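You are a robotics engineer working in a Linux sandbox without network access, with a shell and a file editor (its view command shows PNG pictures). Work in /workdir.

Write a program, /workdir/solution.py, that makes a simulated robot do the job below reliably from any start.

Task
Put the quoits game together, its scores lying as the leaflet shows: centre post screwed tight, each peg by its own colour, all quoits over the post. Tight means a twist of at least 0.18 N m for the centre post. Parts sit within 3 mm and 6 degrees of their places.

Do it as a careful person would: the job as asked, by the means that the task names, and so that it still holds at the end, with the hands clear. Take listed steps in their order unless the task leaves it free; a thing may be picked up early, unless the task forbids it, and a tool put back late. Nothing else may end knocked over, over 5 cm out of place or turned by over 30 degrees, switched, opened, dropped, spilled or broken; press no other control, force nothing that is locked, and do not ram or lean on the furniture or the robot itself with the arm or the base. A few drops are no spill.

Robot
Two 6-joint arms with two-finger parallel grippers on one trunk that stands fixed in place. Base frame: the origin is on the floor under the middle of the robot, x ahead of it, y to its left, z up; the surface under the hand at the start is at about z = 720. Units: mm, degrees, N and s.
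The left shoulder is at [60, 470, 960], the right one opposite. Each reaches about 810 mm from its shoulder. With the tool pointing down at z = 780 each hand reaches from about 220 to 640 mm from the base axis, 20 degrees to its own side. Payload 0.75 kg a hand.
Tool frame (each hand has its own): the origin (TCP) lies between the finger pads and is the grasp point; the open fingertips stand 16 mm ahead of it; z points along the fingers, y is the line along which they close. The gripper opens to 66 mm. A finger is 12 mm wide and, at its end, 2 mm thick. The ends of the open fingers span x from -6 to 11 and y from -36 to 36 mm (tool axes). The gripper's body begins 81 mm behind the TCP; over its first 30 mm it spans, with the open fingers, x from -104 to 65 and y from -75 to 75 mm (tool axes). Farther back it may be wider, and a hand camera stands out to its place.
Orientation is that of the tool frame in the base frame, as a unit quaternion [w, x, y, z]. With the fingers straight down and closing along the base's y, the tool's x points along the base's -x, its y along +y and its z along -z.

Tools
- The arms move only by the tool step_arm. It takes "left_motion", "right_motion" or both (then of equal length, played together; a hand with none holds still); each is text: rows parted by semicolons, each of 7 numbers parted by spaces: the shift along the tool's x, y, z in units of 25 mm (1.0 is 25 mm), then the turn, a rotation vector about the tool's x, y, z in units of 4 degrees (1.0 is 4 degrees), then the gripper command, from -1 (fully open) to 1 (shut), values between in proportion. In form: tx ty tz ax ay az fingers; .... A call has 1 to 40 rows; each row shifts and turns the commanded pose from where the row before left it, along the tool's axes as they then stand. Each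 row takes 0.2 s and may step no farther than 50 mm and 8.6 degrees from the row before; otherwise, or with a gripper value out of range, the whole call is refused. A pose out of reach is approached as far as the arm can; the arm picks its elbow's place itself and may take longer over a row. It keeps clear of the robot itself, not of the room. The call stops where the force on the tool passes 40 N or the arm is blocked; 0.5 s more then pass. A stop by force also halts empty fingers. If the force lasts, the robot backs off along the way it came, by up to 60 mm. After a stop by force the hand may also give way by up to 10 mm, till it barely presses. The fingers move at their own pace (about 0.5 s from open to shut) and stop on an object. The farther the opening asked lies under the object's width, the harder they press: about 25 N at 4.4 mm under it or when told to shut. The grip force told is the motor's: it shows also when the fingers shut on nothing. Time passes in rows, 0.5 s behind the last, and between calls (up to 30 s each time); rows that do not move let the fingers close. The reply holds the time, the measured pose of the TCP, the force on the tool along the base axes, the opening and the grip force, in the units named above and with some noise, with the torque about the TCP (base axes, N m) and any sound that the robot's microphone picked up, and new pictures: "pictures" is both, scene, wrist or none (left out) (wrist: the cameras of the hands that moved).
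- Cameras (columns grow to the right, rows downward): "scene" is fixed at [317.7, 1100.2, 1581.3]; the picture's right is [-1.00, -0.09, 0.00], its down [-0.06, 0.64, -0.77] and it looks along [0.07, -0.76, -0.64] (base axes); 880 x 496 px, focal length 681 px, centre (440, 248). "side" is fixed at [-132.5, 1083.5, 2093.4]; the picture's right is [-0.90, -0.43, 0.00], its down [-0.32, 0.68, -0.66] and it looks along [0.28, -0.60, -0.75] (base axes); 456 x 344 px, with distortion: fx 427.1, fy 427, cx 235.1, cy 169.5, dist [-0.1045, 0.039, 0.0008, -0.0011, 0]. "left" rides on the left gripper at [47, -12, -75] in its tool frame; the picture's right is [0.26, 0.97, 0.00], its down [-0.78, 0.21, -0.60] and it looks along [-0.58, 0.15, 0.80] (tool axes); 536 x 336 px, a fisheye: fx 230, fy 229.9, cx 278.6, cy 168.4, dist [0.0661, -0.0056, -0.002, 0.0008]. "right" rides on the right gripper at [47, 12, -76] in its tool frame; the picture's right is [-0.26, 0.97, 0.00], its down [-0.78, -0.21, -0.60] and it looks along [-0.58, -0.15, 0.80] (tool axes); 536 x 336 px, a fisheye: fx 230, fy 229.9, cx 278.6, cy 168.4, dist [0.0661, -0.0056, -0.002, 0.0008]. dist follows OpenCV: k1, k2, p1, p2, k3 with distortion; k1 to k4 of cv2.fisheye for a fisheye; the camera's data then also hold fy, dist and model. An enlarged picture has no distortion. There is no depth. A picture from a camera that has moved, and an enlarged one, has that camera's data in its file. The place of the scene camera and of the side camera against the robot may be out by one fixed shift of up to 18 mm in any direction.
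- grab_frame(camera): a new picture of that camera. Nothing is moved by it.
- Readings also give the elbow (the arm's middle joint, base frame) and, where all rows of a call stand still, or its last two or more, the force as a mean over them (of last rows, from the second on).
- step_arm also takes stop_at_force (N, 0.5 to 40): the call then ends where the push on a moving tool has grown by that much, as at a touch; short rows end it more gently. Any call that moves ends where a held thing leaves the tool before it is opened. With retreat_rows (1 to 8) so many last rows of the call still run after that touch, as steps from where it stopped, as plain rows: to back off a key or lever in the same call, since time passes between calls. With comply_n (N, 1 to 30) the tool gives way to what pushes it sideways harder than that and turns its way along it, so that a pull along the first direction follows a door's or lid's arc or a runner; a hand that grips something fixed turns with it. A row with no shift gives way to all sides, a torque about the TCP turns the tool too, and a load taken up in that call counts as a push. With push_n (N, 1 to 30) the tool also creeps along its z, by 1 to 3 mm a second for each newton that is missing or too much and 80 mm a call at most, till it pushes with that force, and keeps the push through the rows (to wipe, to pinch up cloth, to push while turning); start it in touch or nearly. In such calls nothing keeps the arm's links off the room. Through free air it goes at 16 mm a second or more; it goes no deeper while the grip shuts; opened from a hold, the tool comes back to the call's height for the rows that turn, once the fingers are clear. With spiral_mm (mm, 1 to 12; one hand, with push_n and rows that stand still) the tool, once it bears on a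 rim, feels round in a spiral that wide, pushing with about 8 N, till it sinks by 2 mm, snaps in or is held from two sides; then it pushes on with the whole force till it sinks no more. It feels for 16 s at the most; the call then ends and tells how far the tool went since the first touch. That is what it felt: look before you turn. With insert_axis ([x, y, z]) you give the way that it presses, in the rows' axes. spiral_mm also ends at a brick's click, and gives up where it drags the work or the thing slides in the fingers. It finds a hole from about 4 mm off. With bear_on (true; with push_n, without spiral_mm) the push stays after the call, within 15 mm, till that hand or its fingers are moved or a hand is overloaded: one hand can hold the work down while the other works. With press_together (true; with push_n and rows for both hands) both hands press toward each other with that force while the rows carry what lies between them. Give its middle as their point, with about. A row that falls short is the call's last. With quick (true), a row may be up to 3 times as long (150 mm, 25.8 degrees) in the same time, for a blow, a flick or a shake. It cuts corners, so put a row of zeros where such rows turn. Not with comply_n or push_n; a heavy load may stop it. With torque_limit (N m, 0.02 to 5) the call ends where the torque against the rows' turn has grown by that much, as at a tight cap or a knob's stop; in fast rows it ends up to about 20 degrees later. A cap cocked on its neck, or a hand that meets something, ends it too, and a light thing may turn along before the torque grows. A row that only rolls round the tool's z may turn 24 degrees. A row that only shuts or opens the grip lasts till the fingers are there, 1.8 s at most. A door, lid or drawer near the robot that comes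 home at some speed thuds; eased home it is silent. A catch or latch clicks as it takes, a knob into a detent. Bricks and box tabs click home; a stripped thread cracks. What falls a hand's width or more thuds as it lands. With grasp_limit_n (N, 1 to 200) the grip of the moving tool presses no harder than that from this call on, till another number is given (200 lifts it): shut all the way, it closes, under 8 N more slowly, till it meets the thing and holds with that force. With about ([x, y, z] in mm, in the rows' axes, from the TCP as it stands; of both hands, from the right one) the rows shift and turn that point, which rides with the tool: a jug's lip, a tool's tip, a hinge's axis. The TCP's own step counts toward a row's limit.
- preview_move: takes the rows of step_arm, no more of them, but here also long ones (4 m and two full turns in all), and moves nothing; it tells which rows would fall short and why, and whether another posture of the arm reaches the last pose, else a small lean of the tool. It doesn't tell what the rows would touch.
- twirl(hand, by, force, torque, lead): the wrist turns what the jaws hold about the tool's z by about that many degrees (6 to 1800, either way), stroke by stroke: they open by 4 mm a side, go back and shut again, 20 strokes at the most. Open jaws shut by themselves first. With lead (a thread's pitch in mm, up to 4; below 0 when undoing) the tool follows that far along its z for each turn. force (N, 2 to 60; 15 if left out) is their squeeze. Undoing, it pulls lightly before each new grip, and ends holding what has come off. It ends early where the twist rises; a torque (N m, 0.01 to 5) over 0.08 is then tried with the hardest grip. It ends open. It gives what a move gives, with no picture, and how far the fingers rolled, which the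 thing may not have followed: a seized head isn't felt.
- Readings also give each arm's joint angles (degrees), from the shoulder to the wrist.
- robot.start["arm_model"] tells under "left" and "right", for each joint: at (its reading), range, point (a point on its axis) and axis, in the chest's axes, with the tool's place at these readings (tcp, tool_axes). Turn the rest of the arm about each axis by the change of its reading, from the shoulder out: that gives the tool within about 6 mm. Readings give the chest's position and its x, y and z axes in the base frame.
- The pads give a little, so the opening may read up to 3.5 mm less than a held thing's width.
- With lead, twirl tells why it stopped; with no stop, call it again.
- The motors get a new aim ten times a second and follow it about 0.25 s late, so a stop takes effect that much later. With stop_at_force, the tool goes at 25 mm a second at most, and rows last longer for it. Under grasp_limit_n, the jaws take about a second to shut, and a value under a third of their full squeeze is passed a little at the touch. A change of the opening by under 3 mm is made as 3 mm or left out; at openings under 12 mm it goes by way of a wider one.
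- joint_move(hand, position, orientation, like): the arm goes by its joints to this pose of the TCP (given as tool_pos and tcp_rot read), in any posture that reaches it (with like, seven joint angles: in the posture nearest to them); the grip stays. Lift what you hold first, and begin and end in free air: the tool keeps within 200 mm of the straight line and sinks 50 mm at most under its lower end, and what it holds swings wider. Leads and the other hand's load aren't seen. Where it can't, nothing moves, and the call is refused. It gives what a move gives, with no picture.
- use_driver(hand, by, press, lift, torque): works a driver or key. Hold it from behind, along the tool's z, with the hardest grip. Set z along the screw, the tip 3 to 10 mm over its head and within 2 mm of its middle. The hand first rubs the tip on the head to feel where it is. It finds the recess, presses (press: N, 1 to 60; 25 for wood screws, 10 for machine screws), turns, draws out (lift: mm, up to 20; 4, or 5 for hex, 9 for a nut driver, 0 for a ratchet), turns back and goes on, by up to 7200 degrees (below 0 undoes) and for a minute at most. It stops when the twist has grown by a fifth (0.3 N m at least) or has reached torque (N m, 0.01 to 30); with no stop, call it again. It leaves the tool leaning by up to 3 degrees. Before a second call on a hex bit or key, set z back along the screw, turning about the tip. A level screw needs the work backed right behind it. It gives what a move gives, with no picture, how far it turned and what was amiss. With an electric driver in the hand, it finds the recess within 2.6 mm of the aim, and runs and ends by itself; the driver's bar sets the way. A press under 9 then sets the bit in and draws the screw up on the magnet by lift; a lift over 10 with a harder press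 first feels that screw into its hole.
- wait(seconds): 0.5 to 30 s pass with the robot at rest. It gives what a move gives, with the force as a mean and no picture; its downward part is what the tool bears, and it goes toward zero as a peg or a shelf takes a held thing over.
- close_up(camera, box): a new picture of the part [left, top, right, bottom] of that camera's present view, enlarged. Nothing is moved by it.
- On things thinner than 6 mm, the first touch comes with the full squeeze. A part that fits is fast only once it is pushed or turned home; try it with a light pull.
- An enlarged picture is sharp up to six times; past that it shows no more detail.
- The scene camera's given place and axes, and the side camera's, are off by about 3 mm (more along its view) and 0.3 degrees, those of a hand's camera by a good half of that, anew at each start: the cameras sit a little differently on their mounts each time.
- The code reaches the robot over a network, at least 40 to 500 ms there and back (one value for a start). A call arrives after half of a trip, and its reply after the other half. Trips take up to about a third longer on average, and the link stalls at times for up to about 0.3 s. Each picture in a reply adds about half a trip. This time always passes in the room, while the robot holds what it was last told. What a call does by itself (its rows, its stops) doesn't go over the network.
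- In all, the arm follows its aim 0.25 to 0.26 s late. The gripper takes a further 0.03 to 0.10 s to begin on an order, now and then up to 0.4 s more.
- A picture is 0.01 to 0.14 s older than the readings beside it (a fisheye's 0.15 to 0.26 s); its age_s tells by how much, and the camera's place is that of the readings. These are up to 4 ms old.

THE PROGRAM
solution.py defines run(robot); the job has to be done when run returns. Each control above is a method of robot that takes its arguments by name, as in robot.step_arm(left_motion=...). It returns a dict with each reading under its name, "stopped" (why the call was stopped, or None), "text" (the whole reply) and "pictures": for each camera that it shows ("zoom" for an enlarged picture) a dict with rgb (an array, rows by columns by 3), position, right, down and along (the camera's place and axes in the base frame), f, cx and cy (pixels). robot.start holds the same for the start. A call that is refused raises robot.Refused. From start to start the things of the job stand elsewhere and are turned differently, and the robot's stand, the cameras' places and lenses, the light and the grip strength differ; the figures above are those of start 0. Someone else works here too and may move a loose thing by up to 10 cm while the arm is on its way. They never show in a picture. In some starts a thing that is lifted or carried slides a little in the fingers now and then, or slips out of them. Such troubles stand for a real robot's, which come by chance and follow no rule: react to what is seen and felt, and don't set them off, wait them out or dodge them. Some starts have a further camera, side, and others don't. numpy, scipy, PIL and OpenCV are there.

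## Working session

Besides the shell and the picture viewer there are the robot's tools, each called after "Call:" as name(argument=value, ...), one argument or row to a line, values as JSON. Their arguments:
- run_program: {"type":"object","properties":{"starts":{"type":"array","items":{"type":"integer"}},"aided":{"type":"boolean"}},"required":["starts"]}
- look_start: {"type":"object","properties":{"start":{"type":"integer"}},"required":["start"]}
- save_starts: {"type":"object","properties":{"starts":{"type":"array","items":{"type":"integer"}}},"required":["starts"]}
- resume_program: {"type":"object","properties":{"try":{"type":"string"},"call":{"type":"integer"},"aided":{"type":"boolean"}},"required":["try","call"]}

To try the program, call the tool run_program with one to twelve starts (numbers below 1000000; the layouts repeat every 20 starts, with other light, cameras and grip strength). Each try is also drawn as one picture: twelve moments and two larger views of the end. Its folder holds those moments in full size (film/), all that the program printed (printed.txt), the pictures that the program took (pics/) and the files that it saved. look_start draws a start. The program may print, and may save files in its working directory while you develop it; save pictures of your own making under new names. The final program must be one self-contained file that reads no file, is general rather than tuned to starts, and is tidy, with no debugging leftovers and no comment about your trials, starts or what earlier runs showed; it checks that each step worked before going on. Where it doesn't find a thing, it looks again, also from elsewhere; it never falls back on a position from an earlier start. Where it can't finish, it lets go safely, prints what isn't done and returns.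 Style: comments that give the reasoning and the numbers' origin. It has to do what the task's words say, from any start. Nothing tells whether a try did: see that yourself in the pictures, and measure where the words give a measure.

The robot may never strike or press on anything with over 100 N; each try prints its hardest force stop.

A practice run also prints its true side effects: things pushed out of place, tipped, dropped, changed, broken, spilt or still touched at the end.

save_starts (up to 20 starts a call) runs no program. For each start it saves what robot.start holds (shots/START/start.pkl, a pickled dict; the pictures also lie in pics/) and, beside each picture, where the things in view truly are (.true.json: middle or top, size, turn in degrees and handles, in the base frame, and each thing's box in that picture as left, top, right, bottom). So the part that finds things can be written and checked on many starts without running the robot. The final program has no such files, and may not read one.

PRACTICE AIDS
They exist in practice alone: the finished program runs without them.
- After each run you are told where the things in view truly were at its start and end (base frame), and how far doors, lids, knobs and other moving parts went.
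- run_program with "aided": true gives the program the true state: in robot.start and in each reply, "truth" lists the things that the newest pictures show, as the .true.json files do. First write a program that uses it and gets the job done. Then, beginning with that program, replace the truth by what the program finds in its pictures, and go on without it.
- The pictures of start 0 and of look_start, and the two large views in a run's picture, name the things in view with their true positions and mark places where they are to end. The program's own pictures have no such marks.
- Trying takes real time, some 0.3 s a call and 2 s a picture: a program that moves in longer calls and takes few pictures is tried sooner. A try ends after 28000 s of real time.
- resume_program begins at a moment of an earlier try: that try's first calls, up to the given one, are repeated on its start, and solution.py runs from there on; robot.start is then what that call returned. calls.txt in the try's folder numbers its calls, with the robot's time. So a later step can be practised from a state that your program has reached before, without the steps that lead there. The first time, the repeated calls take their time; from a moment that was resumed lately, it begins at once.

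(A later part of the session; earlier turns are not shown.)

View /workdir/v/m0.png

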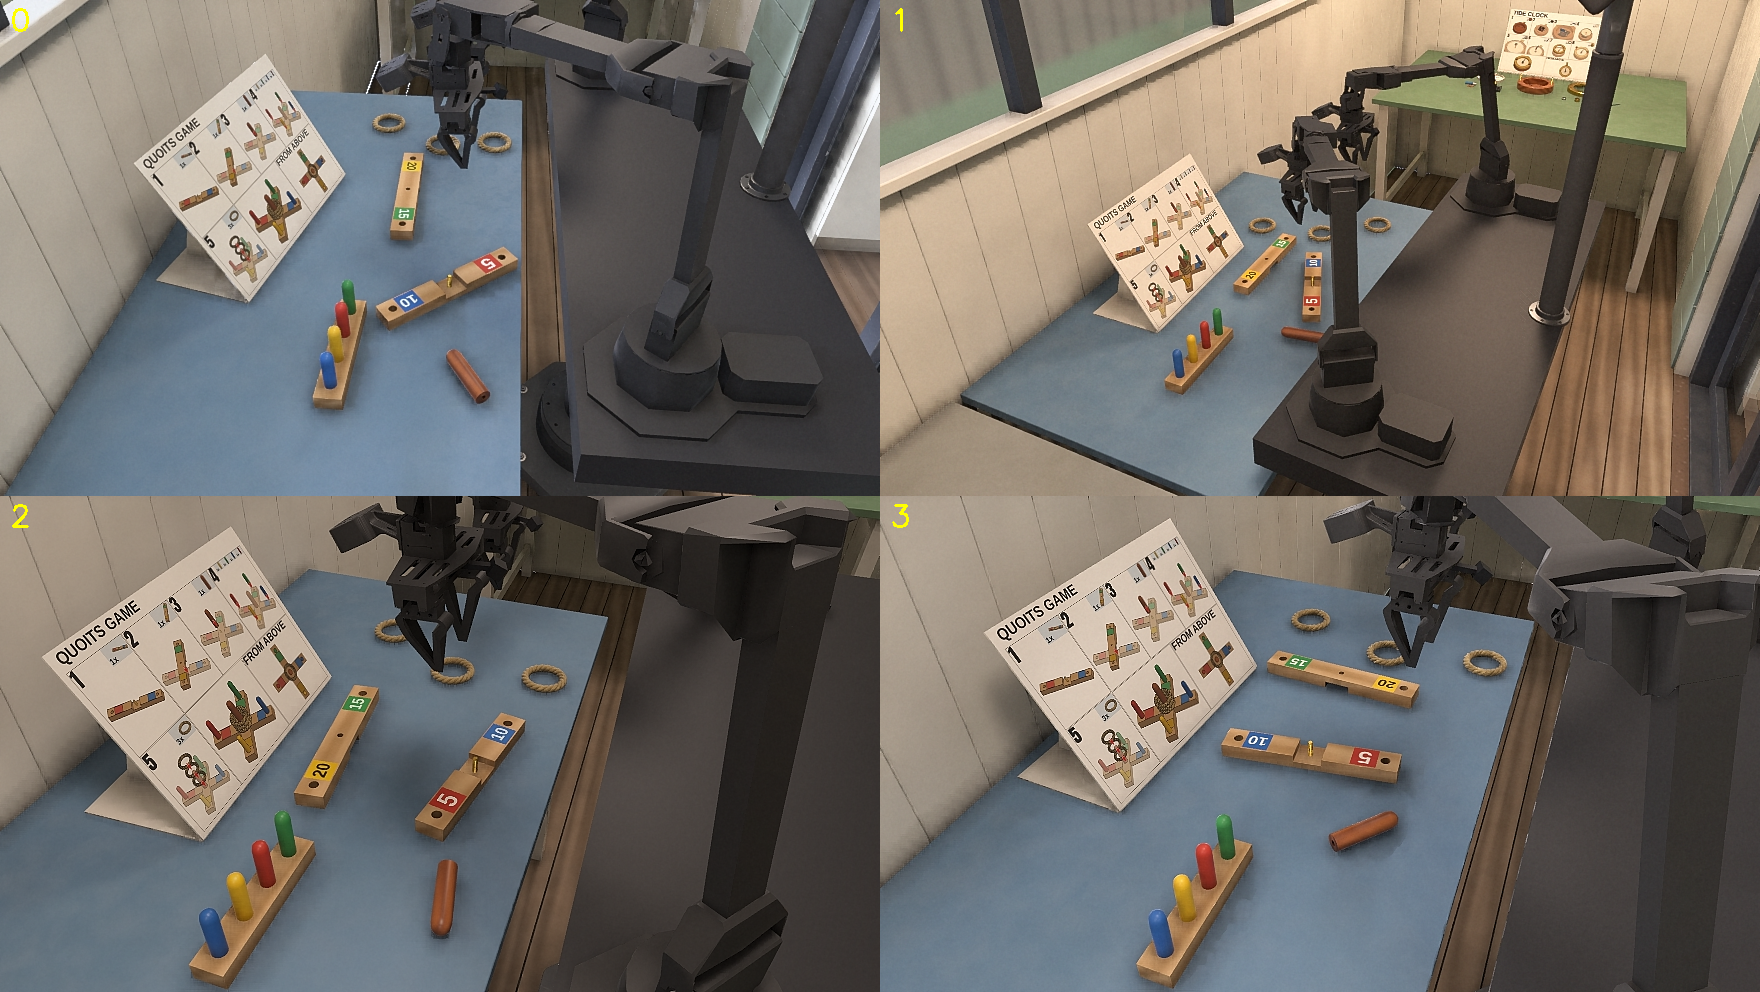

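View /workdir/v/m4.png

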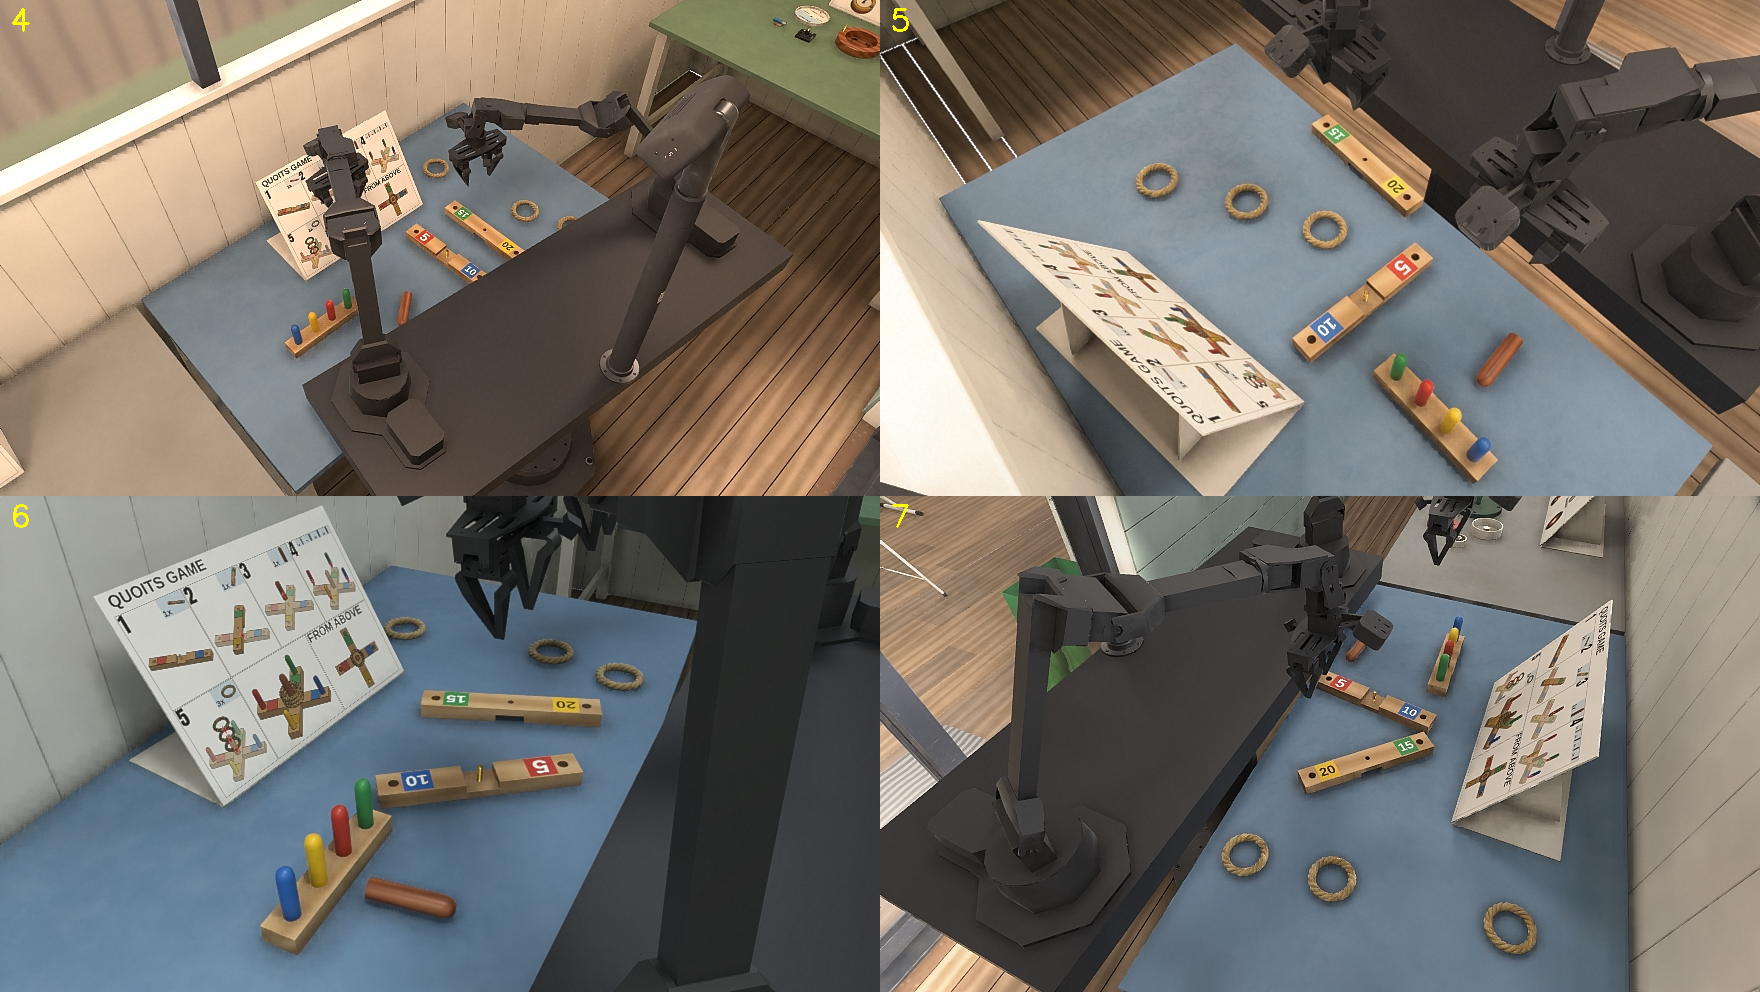

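View /workdir/v/m8.png

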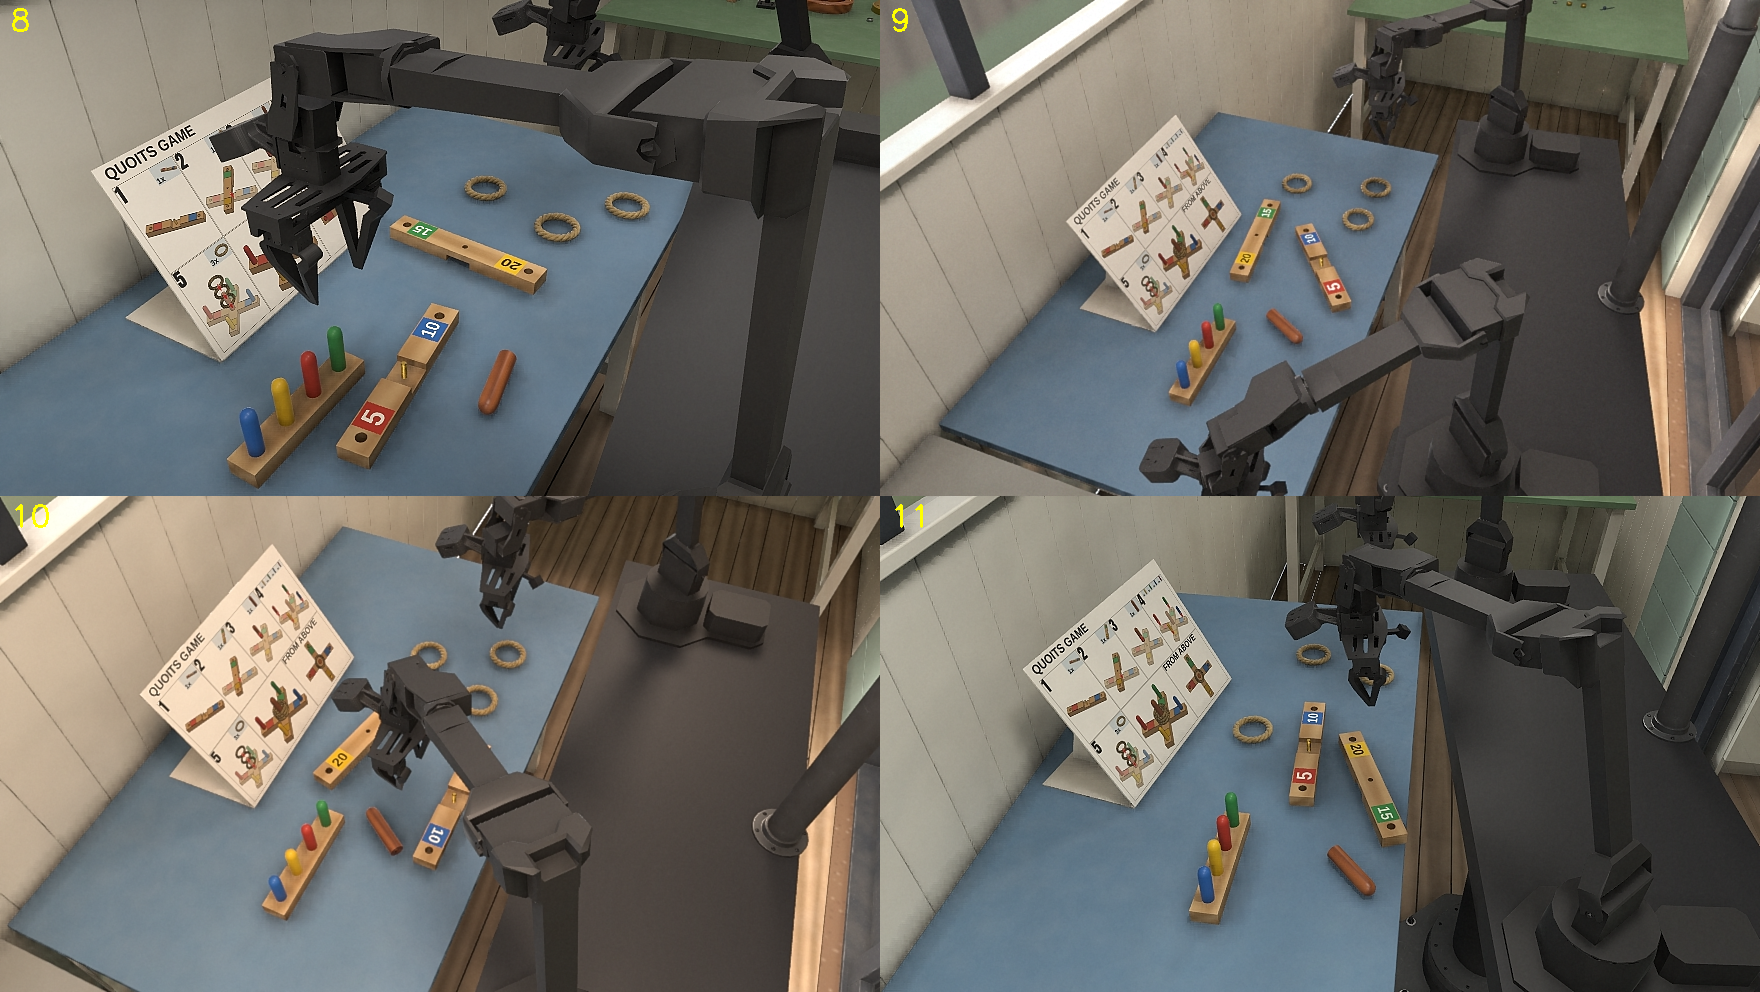

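View /workdir/v/m12.png

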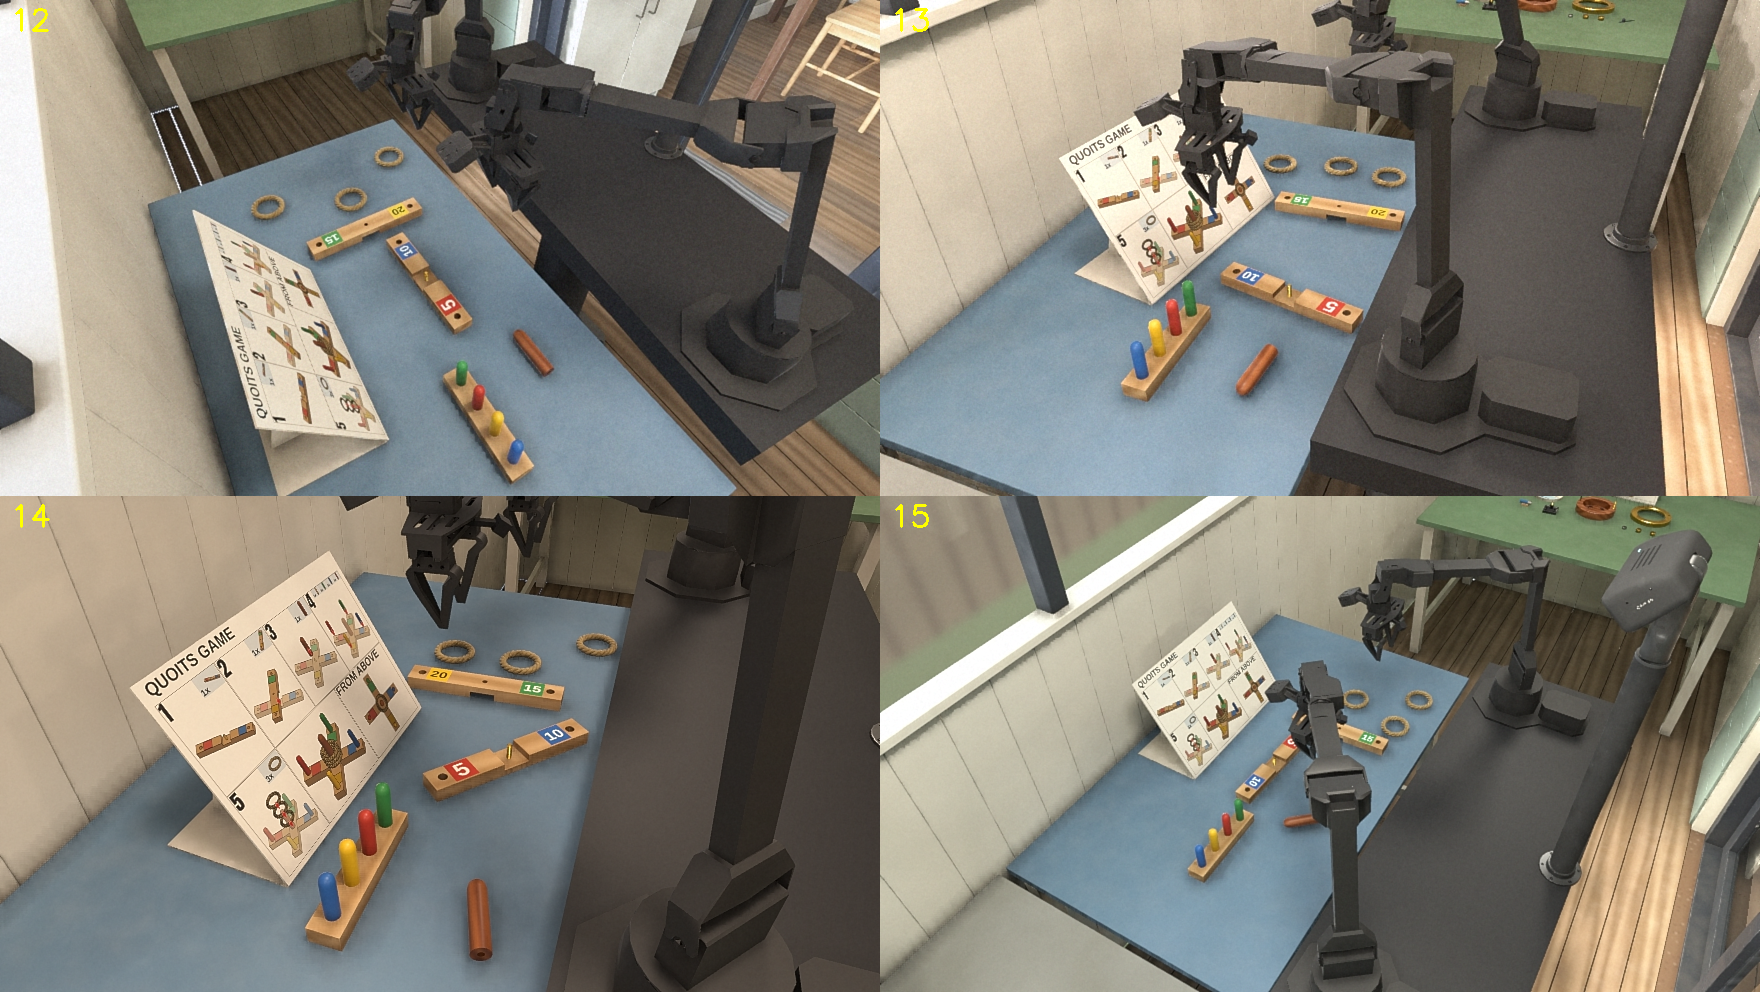

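View /workdir/v/m16.png

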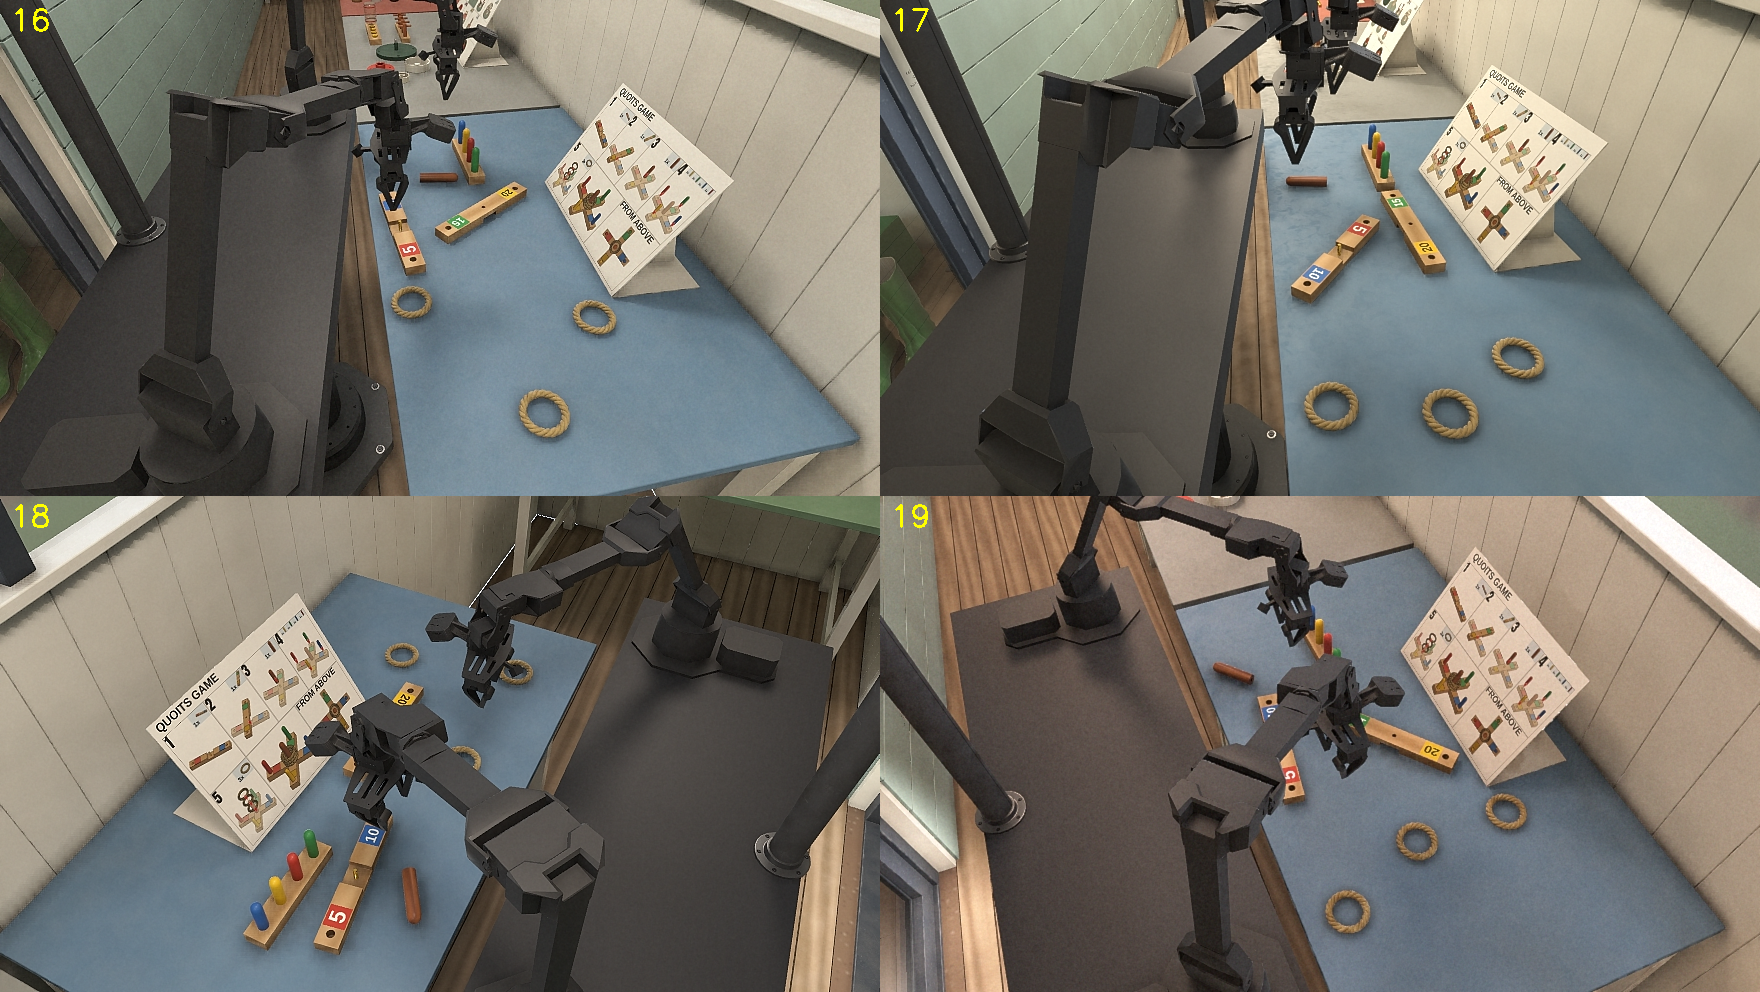

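```bash
cd /workdir; python3 -c "
import json,glob
for i in range(20):
    T={}
    for f in glob.glob(f'shots/{i}/pics/*.true.json'):
        for t in json.load(open(f))['things']:
            T[(t['name'],tuple(t['centre']))]=t
    o=[]
    for (n,c),t in sorted(T.items()):
        if 'peg' in n and not (n.startswith('green') or n.startswith('blue')): continue
        o.append(f\"{n[:5]} {c[0]:.0f},{c[1]:.0f}\"+(f\" y{t['yaw']:.0f}\" if 'quoit' not in n else ''))
    print(i,' | '.join(o), set(t['foot_top_z'][0] for t in T.values()), set(tuple(t['size']) for t in T.values()) if i<2 else '')
"
```

```text
0 blue  532,453 | centr 328,406 y123 | green 530,297 | lower 369,209 y39 | rope  300,-295 | rope  420,-275 | rope  560,-363 | upper 477,-68 y92 {720.0, 729.0} {(280.0, 44.0, 24.0), (26.0, 26.0, 103.0), (82.0, 82.0, 14.0), (20.0, 20.0, 86.0), (280.0, 44.0, 38.0)}
1 blue  457,459 | centr 299,205 y-168 | green 465,303 | leafl 721,145 y-86 | lower 373,15 y-63 | rope  354,-358 | rope  478,-234 | rope  656,-194 | upper 534,-21 y-87 {720.0, 729.0} {(420.0, 193.0, 265.0), (280.0, 44.0, 24.0), (26.0, 26.0, 103.0), (82.0, 82.0, 14.0), (20.0, 20.0, 86.0), (280.0, 44.0, 38.0)}
2 blue  540,471 | centr 330,311 y-77 | green 539,315 | lower 362,70 y-100 | rope  319,-220 | rope  483,-191 | rope  636,-292 | upper 583,70 y-83 {720.0, 729.0} 
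3 blue  529,414 | centr 384,137 y51 | green 532,258 | lower 519,17 y9 | rope  324,-359 | rope  504,-323 | rope  692,-387 | upper 552,-201 y-2 {720.0, 729.0} 
4 blue  338,539 | centr 267,270 y-44 | green 356,384 | leafl 626,228 y-84 | lower 347,73 y-169 | rope  225,-282 | rope  352,-216 | rope  651,-110 | upper 354,-65 y8 {720.0, 729.0} 
5 blue  484,423 | centr 344,348 y-171 | green 489,267 | lower 436,135 y2 | rope  397,-21 | rope  473,-163 | rope  579,-313 | upper 241,-92 y-90 {720.0, 729.0} 
6 blue  452,368 | centr 357,279 y11 | green 462,213 | lower 383,53 y39 | rope  298,-322 | rope  435,-350 | rope  716,-301 | upper 419,-133 y23 {720.0, 729.0} 
7 blue  430,443 | centr 220,328 y85 | green 438,287 | leafl 655,144 y-89 | lower 322,168 y-7 | rope  254,-284 | rope  410,-262 | rope  698,-220 | upper 372,-4 y47 {720.0, 729.0} 
8 blue  549,448 | centr 338,220 y-85 | green 534,293 | lower 453,261 y-88 | rope  282,-295 | rope  378,-173 | rope  542,-243 | upper 492,-28 y-9 {720.0, 729.0} 
9 ant m 551,913 y-96 | blue  597,354 | centr 454,154 y-36 | green 582,199 | lower 426,-50 y-57 | rope  360,-385 | rope  379,-243 | rope  570,-350 | upper 602,-104 y-89 {720.0, 729.0} 
10 blue  541,368 | centr 437,181 y144 | green 535,212 | lower 337,77 y88 | rope  361,-329 | rope  377,-179 | rope  523,-261 | upper 553,-8 y-105 {720.0, 729.0} 
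11 blue  572,334 | centr 352,264 y-53 | green 553,179 | lower 436,-31 y-93 | rope  298,-301 | rope  441,-379 | rope  552,-96 | upper 320,60 y106 {720.0, 729.0} 
12 blue  482,427 | centr 340,274 y94 | green 494,272 | lower 447,28 y-84 | rope  355,-401 | rope  506,-289 | rope  699,-355 | upper 507,-174 y5 {720.0, 729.0} 
13 blue  492,508 | centr 334,429 y-96 | green 490,352 | leafl 644,111 y-99 | lower 352,237 y-11 | rope  295,-252 | rope  417,-264 | rope  561,-226 | upper 358,-66 y3 {720.0, 729.0} 
14 blue  432,431 | centr 273,370 y109 | green 431,275 | leafl 597,183 y-93 | lower 310,72 y-132 | rope  230,-339 | rope  360,-223 | rope  493,-222 | upper 400,-109 y-177 {720.0, 729.0} 
15 blue  508,338 | centr 379,99 y-138 | green 511,182 | lower 546,-23 y88 | rope  325,-463 | rope  336,-326 | rope  489,-370 | upper 459,-223 y-177 {720.0, 729.0} 
16 blue  483,462 | centr 403,302 y176 | green 499,307 | lower 294,91 y102 | rope  309,-131 | rope  509,-386 | rope  656,-200 | upper 497,146 y-142 {720.0, 729.0} 
17 blue  469,538 | centr 291,388 y-4 | green 484,383 | leafl 717,268 y-80 | lower 357,94 y-123 | rope  327,-257 | rope  500,-274 | rope  633,-174 | upper 517,183 y101 {720.0, 729.0} 
18 blue  539,446 | centr 342,284 y-57 | green 539,290 | leafl 742,113 y-92 | lower 449,293 y-81 | rope  391,-343 | rope  393,-40 | rope  658,-281 | upper 575,-49 y90 {720.0, 729.0} 
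19 blue  537,303 | centr 313,253 y-51 | green 532,147 | leafl 794,-54 y-93 | lower 334,7 y80 | rope  307,-387 | rope  492,-312 | rope  687,-326 | upper 566,-75 y128 {720.0, 729.0} 
```

```bash
cd /workdir; cat > solution.py <<'EOF'
import numpy as np, cv2
def run(robot):
    r=robot.close_up(camera='scene', box=[40,20,340,350])
    print(r['text']); print({k:(v.shape if k=='rgb' else v) for k,v in r['pictures']['zoom'].items()})
    r=robot.close_up(camera='scene', box=[230,120,340,220])
    print(r['text']); print({k:(v.shape if k=='rgb' else v) for k,v in r['pictures']['zoom'].items()})
    r=robot.close_up(camera='scene', box=[400,200,540,350])
    r=robot.close_up(camera='scene', box=[180,300,340,490])
    r=robot.close_up(camera='scene', box=[280,170,400,320])
    r=robot.close_up(camera='right', box=[150,150,400,336])
    print(r['text']); print({k:(v.shape if k=='rgb' else v) for k,v in r['pictures']['zoom'].items()})
    r=robot.close_up(camera='left', box=[200,20,400,200])
    print(r['text']); print({k:(v.shape if k=='rgb' else v) for k,v in r['pictures']['zoom'].items()})
    r=robot.grab_frame(camera='left')
    print(r.keys()); print(r['text'])
    print([m for m in dir(robot) if not m.startswith('_')])
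EOF
```

```text
(no output)
```

Call:
run_program(
  starts=[2],
  aided=true,
)

```text
start 2: the program ran to its end; ended at 1 s after 8 calls; force stops 0; side effects: none; picture: runs/002_start2/film.png
truly, at the start (base frame, mm): lower cross bar middle [362.0, 70.0, 739.0], turned -100.0 degrees; upper cross bar middle [583.0, 70.0, 732.0], turned -83.0 degrees; red quoit peg middle [539.0, 367.0, 772.0], turned -90.0 degrees; blue quoit peg middle [540.0, 471.0, 772.0], turned -90.0 degrees; green quoit peg middle [539.0, 315.0, 772.0], turned -90.0 degrees; yellow quoit peg middle [540.0, 419.0, 772.0], turned -90.0 degrees; rope quoit middle [319.0, -220.0, 727.0], turned 108.0 degrees; rope quoit middle [483.0, -191.0, 727.0], turned 55.0 degrees; rope quoit middle [636.0, -292.0, 727.0], turned 161.0 degrees; centre post middle [330.0, 311.0, 733.0], turned -77.0 degrees
truly, at the end (base frame, mm): lower cross bar middle [362.0, 70.0, 739.0], turned -100.0 degrees; upper cross bar middle [583.0, 70.0, 732.0], turned -83.0 degrees; red quoit peg middle [539.0, 367.0, 772.0], turned -90.0 degrees; blue quoit peg middle [540.0, 471.0, 772.0], turned -90.0 degrees; green quoit peg middle [539.0, 315.0, 772.0], turned -90.0 degrees; yellow quoit peg middle [540.0, 419.0, 772.0], turned -90.0 degrees; rope quoit middle [319.0, -220.0, 727.0], turned 108.0 degrees; rope quoit middle [483.0, -191.0, 727.0], turned 55.0 degrees; rope quoit middle [636.0, -292.0, 727.0], turned 161.0 degrees; centre post middle [330.0, 311.0, 733.0], turned -77.0 degrees
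1.50 times; it has an f, cx and cy of its own
{'position': array([ 162.8,  815.9, 1403.2]), 'right': array([-0.9456, -0.3254,  0.    ]), 'down': array([-0.2036,  0.5916, -0.7801]), 'along': array([ 0.2539, -0.7376, -0.6257]), 'f': 1024.1, 'cx': 661.3, 'cy': 342.7, 'age_s': 0.029, 'rgb': (496, 880, 3)}
4.96 times; it has an f, cx and cy of its own
{'position': array([ 162.8,  815.9, 1403.2]), 'right': array([-0.9456, -0.3254,  0.    ]), 'down': array([-0.2036,  0.5916, -0.7801]), 'along': array([ 0.2539, -0.7376, -0.6257]), 'f': 3379.6, 'cx': 1208.8, 'cy': 634.9, 'age_s': 0.035, 'rgb': (496, 880, 3)}
1.65 times; it has an f, cx and cy of its own
{'position': array([ 345.3, -127.1, 1032.7]), 'right': array([ 0.2497,  0.9681, -0.0206]), 'down': array([ 0.7854, -0.1901,  0.589 ]), 'along': array([ 0.5663, -0.1633, -0.8078]), 'f': 378.8, 'cx': 277.3, 'cy': 103.6, 'age_s': 0.224, 'rgb': (536, 536, 3)}
2.21 times; it has an f, cx and cy of its own
{'position': array([ 315.9,  196.1, 1106.4]), 'right': array([-0.2541,  0.967 ,  0.0177]), 'down': array([0.7873, 0.1961, 0.5846]), 'along': array([ 0.5619,  0.1624, -0.8111]), 'f': 507.9, 'cx': 203.4, 'cy': 432.9, 'age_s': 0.17, 'rgb': (536, 536, 3)}
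dict_keys(['stopped', 'text', 'taken', 'truth', 'pictures'])
taken
['Refused', 'start']
```

```bash
cd /workdir; ls -R runs/002_start2 | head -60; cat runs/002_start2/calls.txt
```

```text
runs/002_start2:
calls.txt
film
film.png
pics
printed.txt
solution.py

runs/002_start2/film:
00_0s.png
01_0s.png
02_0s.png
03_0s.png
04_0s.png
05_0s.png
06_1s.png
07_1s.png
08_1s.png
09_1s.png
10_1s.png
11_1s.png

runs/002_start2/pics:
000_left.json
000_left.png
000_right.json
000_right.png
000_scene.json
000_scene.png
000_side.json
000_side.png
001_zoom.json
001_zoom.png
002_zoom.json
002_zoom.png
003_zoom.json
003_zoom.png
004_zoom.json
004_zoom.png
005_zoom.json
005_zoom.png
006_zoom.json
006_zoom.png
007_zoom.json
007_zoom.png
008_left.json
008_left.png
1 0.1 s close_up
2 0.2 s close_up
3 0.3 s close_up
4 0.5 s close_up
5 0.6 s close_up
6 0.8 s close_up
7 0.9 s close_up
8 1.1 s grab_frame
```

View /workdir/runs/002_start2/pics/001_zoom.png

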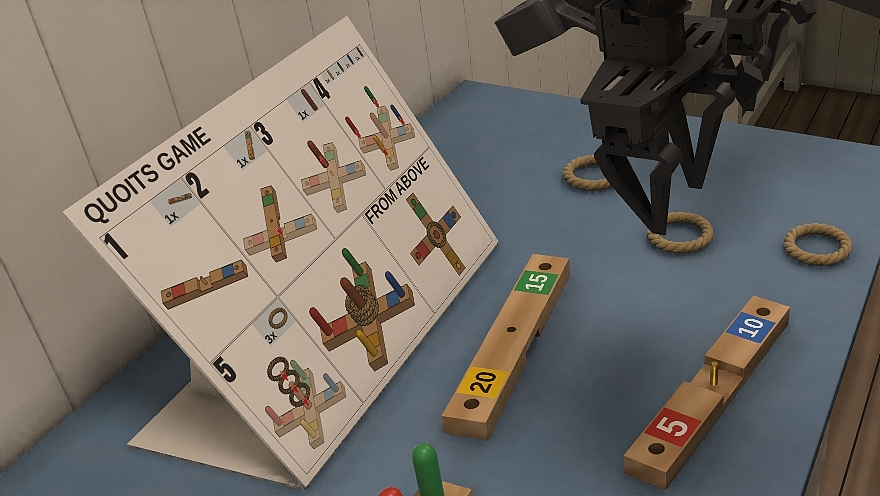

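View /workdir/runs/002_start2/pics/002_zoom.png

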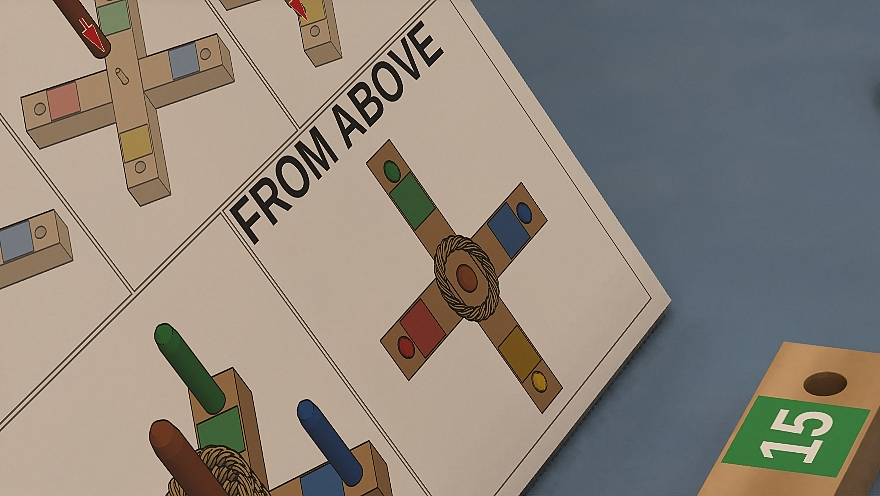

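View /workdir/runs/002_start2/pics/003_zoom.png

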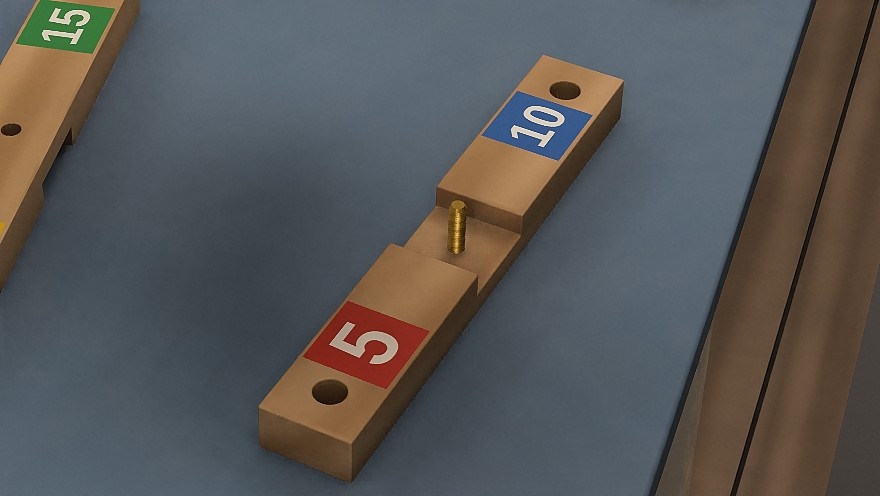

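View /workdir/runs/002_start2/pics/006_zoom.png

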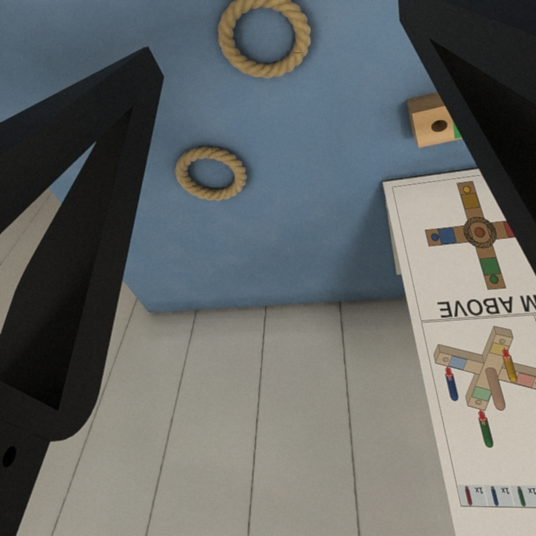

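View /workdir/runs/002_start2/film.png

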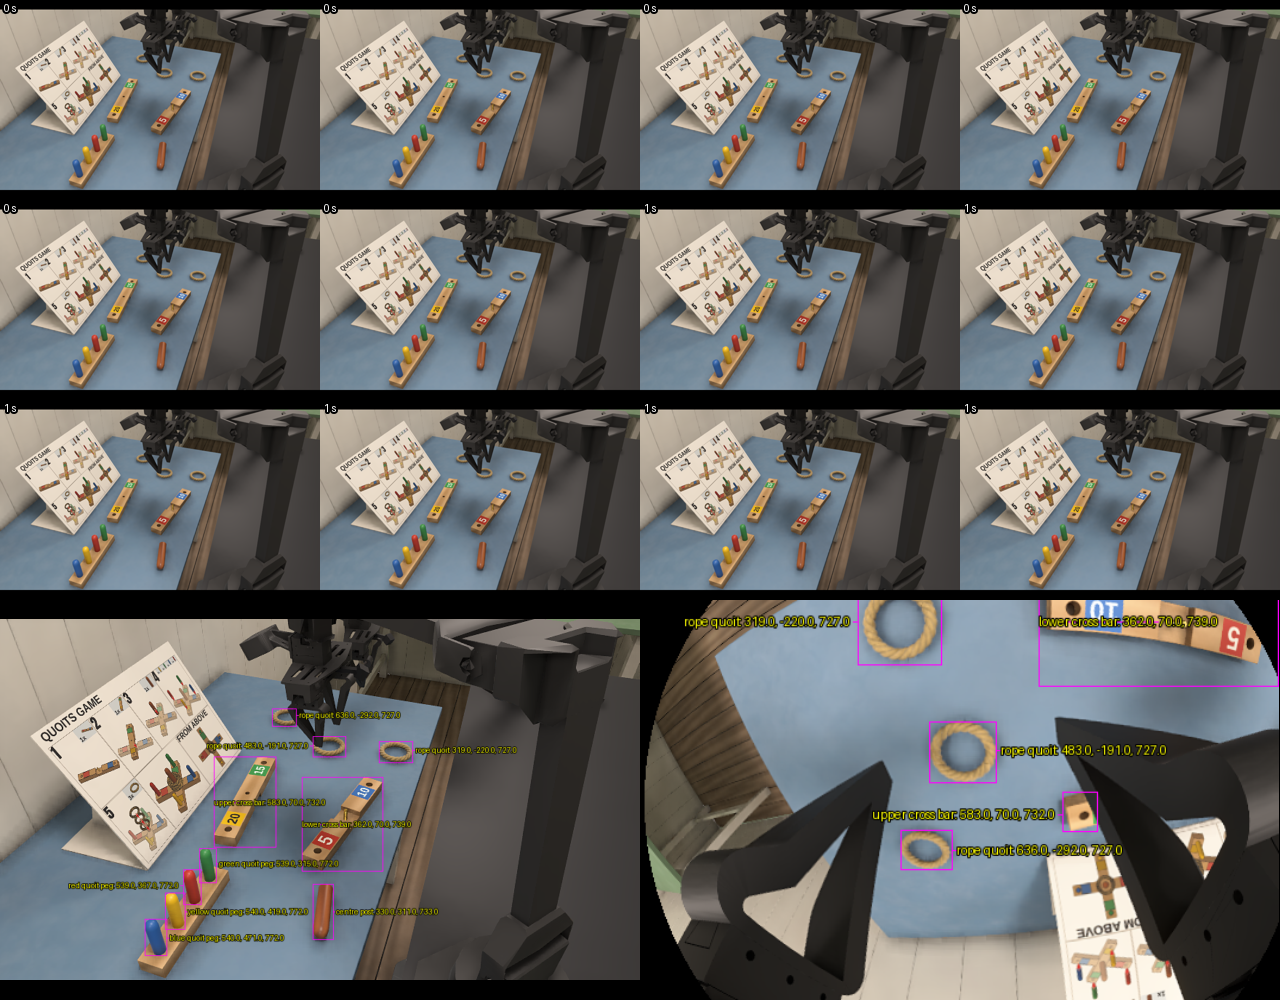

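```bash
cd /workdir; mkdir -p src; cat > solution.py <<'EOF'
import numpy as np, cv2, pickle, os, time
from scipy.spatial.transform import Rotation as Ro
def q2R(q): return Ro.from_quat([q[1],q[2],q[3],q[0]]).as_matrix()
def run(robot):
    print(os.getcwd(), os.path.exists('/workdir/src'))
    log=[]
    last=dict(robot.start)
    def show(r,h='left'):
        print(r['clock'],r['stopped'],r[h+'_tool_pos'],r[h+'_tcp_rot'],r[h+'_contact_force'],r[h+'_joint angles'])
    def step(rows,**k):
        r=robot.step_arm(left_motion='; '.join(' '.join('%.4f'%x for x in w) for w in rows),**k)
        show(r); log.append((rows,r)); return r
    show(last)
    z=[0,0,0,0,0,0,-1]
    r=step([z]); print(r['text']); print(r.keys())
    step([z]);step([z])
    r=step([[0,0,1,0,0,0,-1]]*6)
    step([z]);step([z])
    for i in range(6): step([[0.04,0,0,0,0,0,-1]])
    for i in range(8): step([[-0.04,0,0,0,0,0,-1]])
    for i in range(6): step([[0,0.04,0,0,0,0,-1]])
    for i in range(8): step([[0,-0.04,0,0,0,0,-1]])
    for i in range(6): step([[0,0,0.04,0,0,0,-1]])
    for i in range(10): step([[0,0,-0.04,0,0,0,-1]])
    for i in range(4): step([[0,0,0,0.125,0,0,-1]])
    for i in range(6): step([[0,0,0,-0.125,0,0,-1]])
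    for i in range(4): step([[0,0,0,0,0,0.125,-1]])
    for i in range(6): step([[0,0,0,0,0,-0.125,-1]])
    r=robot.preview_move(left_motion='-20 0 0 0 0 0 -1'); print(r)
    r=robot.wait(seconds=1); print(r['text'])
    for box in ([400,200,540,350],[445,245,505,290],[410,300,470,345],[420,355,470,445],[180,300,340,490],[190,400,260,480],[320,215,370,260],[510,160,580,205]):
        robot.close_up(camera='scene', box=box)
    pickle.dump(log,open('log.pkl','wb'))
EOF
```

```text
(no output)
```

Call:
run_program(
  starts=[2],
)

```text
start 2: the program ran to its end; ended at 60 s after 80 calls; force stops 0; side effects: none; picture: runs/003_start2/film.png
truly, at the start (base frame, mm): lower cross bar middle [362.0, 70.0, 739.0], turned -100.0 degrees; upper cross bar middle [583.0, 70.0, 732.0], turned -83.0 degrees; red quoit peg middle [539.0, 367.0, 772.0], turned -90.0 degrees; blue quoit peg middle [540.0, 471.0, 772.0], turned -90.0 degrees; green quoit peg middle [539.0, 315.0, 772.0], turned -90.0 degrees; yellow quoit peg middle [540.0, 419.0, 772.0], turned -90.0 degrees; rope quoit middle [319.0, -220.0, 727.0], turned 108.0 degrees; rope quoit middle [483.0, -191.0, 727.0], turned 55.0 degrees; rope quoit middle [636.0, -292.0, 727.0], turned 161.0 degrees; centre post middle [330.0, 311.0, 733.0], turned -77.0 degrees
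truly, at the end (base frame, mm): lower cross bar middle [362.0, 70.0, 739.0], turned -100.0 degrees; upper cross bar middle [583.0, 70.0, 732.0], turned -83.0 degrees; red quoit peg middle [539.0, 367.0, 772.0], turned -90.0 degrees; blue quoit peg middle [540.0, 471.0, 772.0], turned -90.0 degrees; green quoit peg middle [539.0, 315.0, 772.0], turned -90.0 degrees; yellow quoit peg middle [540.0, 419.0, 772.0], turned -90.0 degrees; rope quoit middle [319.0, -220.0, 727.0], turned 108.0 degrees; rope quoit middle [483.0, -191.0, 727.0], turned 55.0 degrees; rope quoit middle [636.0, -292.0, 727.0], turned 161.0 degrees; centre post middle [330.0, 311.0, 733.0], turned -77.0 degrees; leaflet middle [773.0, 111.0, 853.0], turned -88.0 degrees
.9, 3.7, -0.9] [40.6, 16.2, 0.0, 103.3, -0.1, 62.3, 40.7]
48.8 None [360.8, 212.9, 884.1] [-0.01, -0.001, 1.0, 0.014] [-2.9, 3.3, -1.5] [40.8, 16.2, 0.0, 103.2, -0.6, 62.4, 41.1]
49.6 None [360.2, 212.6, 885.4] [-0.009, 0.003, 1.0, 0.017] [-4.2, 3.8, 0.1] [41.0, 16.2, 0.0, 103.0, -0.8, 62.9, 41.0]
50.4 None [361.0, 211.9, 885.8] [-0.01, 0.007, 1.0, 0.017] [-4.1, 4.9, -0.2] [41.0, 16.4, 0.0, 102.7, -0.8, 63.1, 40.5]
51.2 None [361.0, 211.9, 885.8] [-0.01, 0.007, 1.0, 0.017] [-2.4, 3.9, -1.0] [41.0, 16.4, 0.0, 102.7, -0.8, 63.1, 40.4]
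52.0 None [361.2, 210.9, 885.8] [-0.01, 0.014, 1.0, 0.014] [-2.2, 2.5, -0.7] [41.0, 16.4, 0.0, 102.7, -0.6, 62.9, 39.6]
52.8 None [361.7, 211.6, 885.9] [-0.008, 0.013, 1.0, 0.017] [-1.5, 2.0, -1.0] [41.0, 16.4, 0.0, 102.7, -0.9, 62.9, 39.8]
53.6 None [361.6, 211.8, 885.9] [-0.009, 0.01, 1.0, 0.017] [-2.8, 2.6, 0.5] [41.0, 16.4, 0.0, 102.7, -0.9, 63.0, 40.2]
54.4 None [361.7, 211.0, 885.6] [-0.009, 0.007, 1.0, 0.015] [-1.2, 0.3, -0.1] [41.0, 16.4, 0.0, 102.7, -0.7, 62.8, 40.4]
55.1 None [361.6, 210.9, 885.6] [-0.009, 0.004, 1.0, 0.015] [-3.4, 2.6, -0.7] [41.0, 16.4, 0.0, 102.7, -0.6, 62.8, 40.8]
56.0 None [361.3, 211.2, 885.6] [-0.01, 0.001, 1.0, 0.015] [-2.8, 3.3, -0.8] [41.0, 16.4, 0.0, 102.7, -0.6, 62.9, 41.1]
56.7 None [361.4, 211.2, 885.9] [-0.01, -0.006, 1.0, 0.016] [-4.3, 3.2, 0.0] [41.0, 16.4, 0.0, 102.5, -0.6, 63.1, 41.9]
{'stopped': None, 'text': 'left hand would fall short: row 1 (row 1: the arm is stretched; short by 272.0 mm and 0.0 degrees; no clear posture reaches the last pose from here)', 'left hand would fall short': 'row 1 (row 1: the arm is stretched; short by 272.0 mm and 0.0 degrees; no clear posture reaches the last pose from here)', 'pictures': {}}
clock: 58.4
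left_tool_pos: [361.4, 211.2, 885.9]
left_tcp_rot: [-0.01, -0.006, 1.0, 0.016]
left_contact_force: [-4.7, 4.4, -0.5]
left_mean force: [-4.49, 4.38, -0.13]
left_ft_torque: [0.0, -0.11, -0.08]
left_width: 66.0
left_grip_force: 0.1
left_joint angles: [41.0, 16.4, 0.0, 102.5, -0.6, 63.1, 41.9]
left_elbow: [167.0, 377.0, 1231.0]
right_tool_pos: [391.9, -140.9, 956.2]
right_tcp_rot: [-0.007, -0.003, 1.0, -0.008]
right_contact_force: [1.4, 2.1, 0.8]
right_mean force: [2.62, 2.25, 0.83]
right_ft_torque: [-0.01, 0.08, 0.04]
right_width: 66.0
right_grip_force: 0.0
right_joint angles: [44.8, 24.1, 0.0, 76.3, -0.1, 80.9, 44.4]
right_elbow: [185.1, -346.1, 1210.2]
chest position: [-0.2, 0.0, 960.0]
chest axes: [[1.0, 0.0, 0.0], [0.0, 1.0, 0.0], [0.0, 0.0, 1.0]]
```

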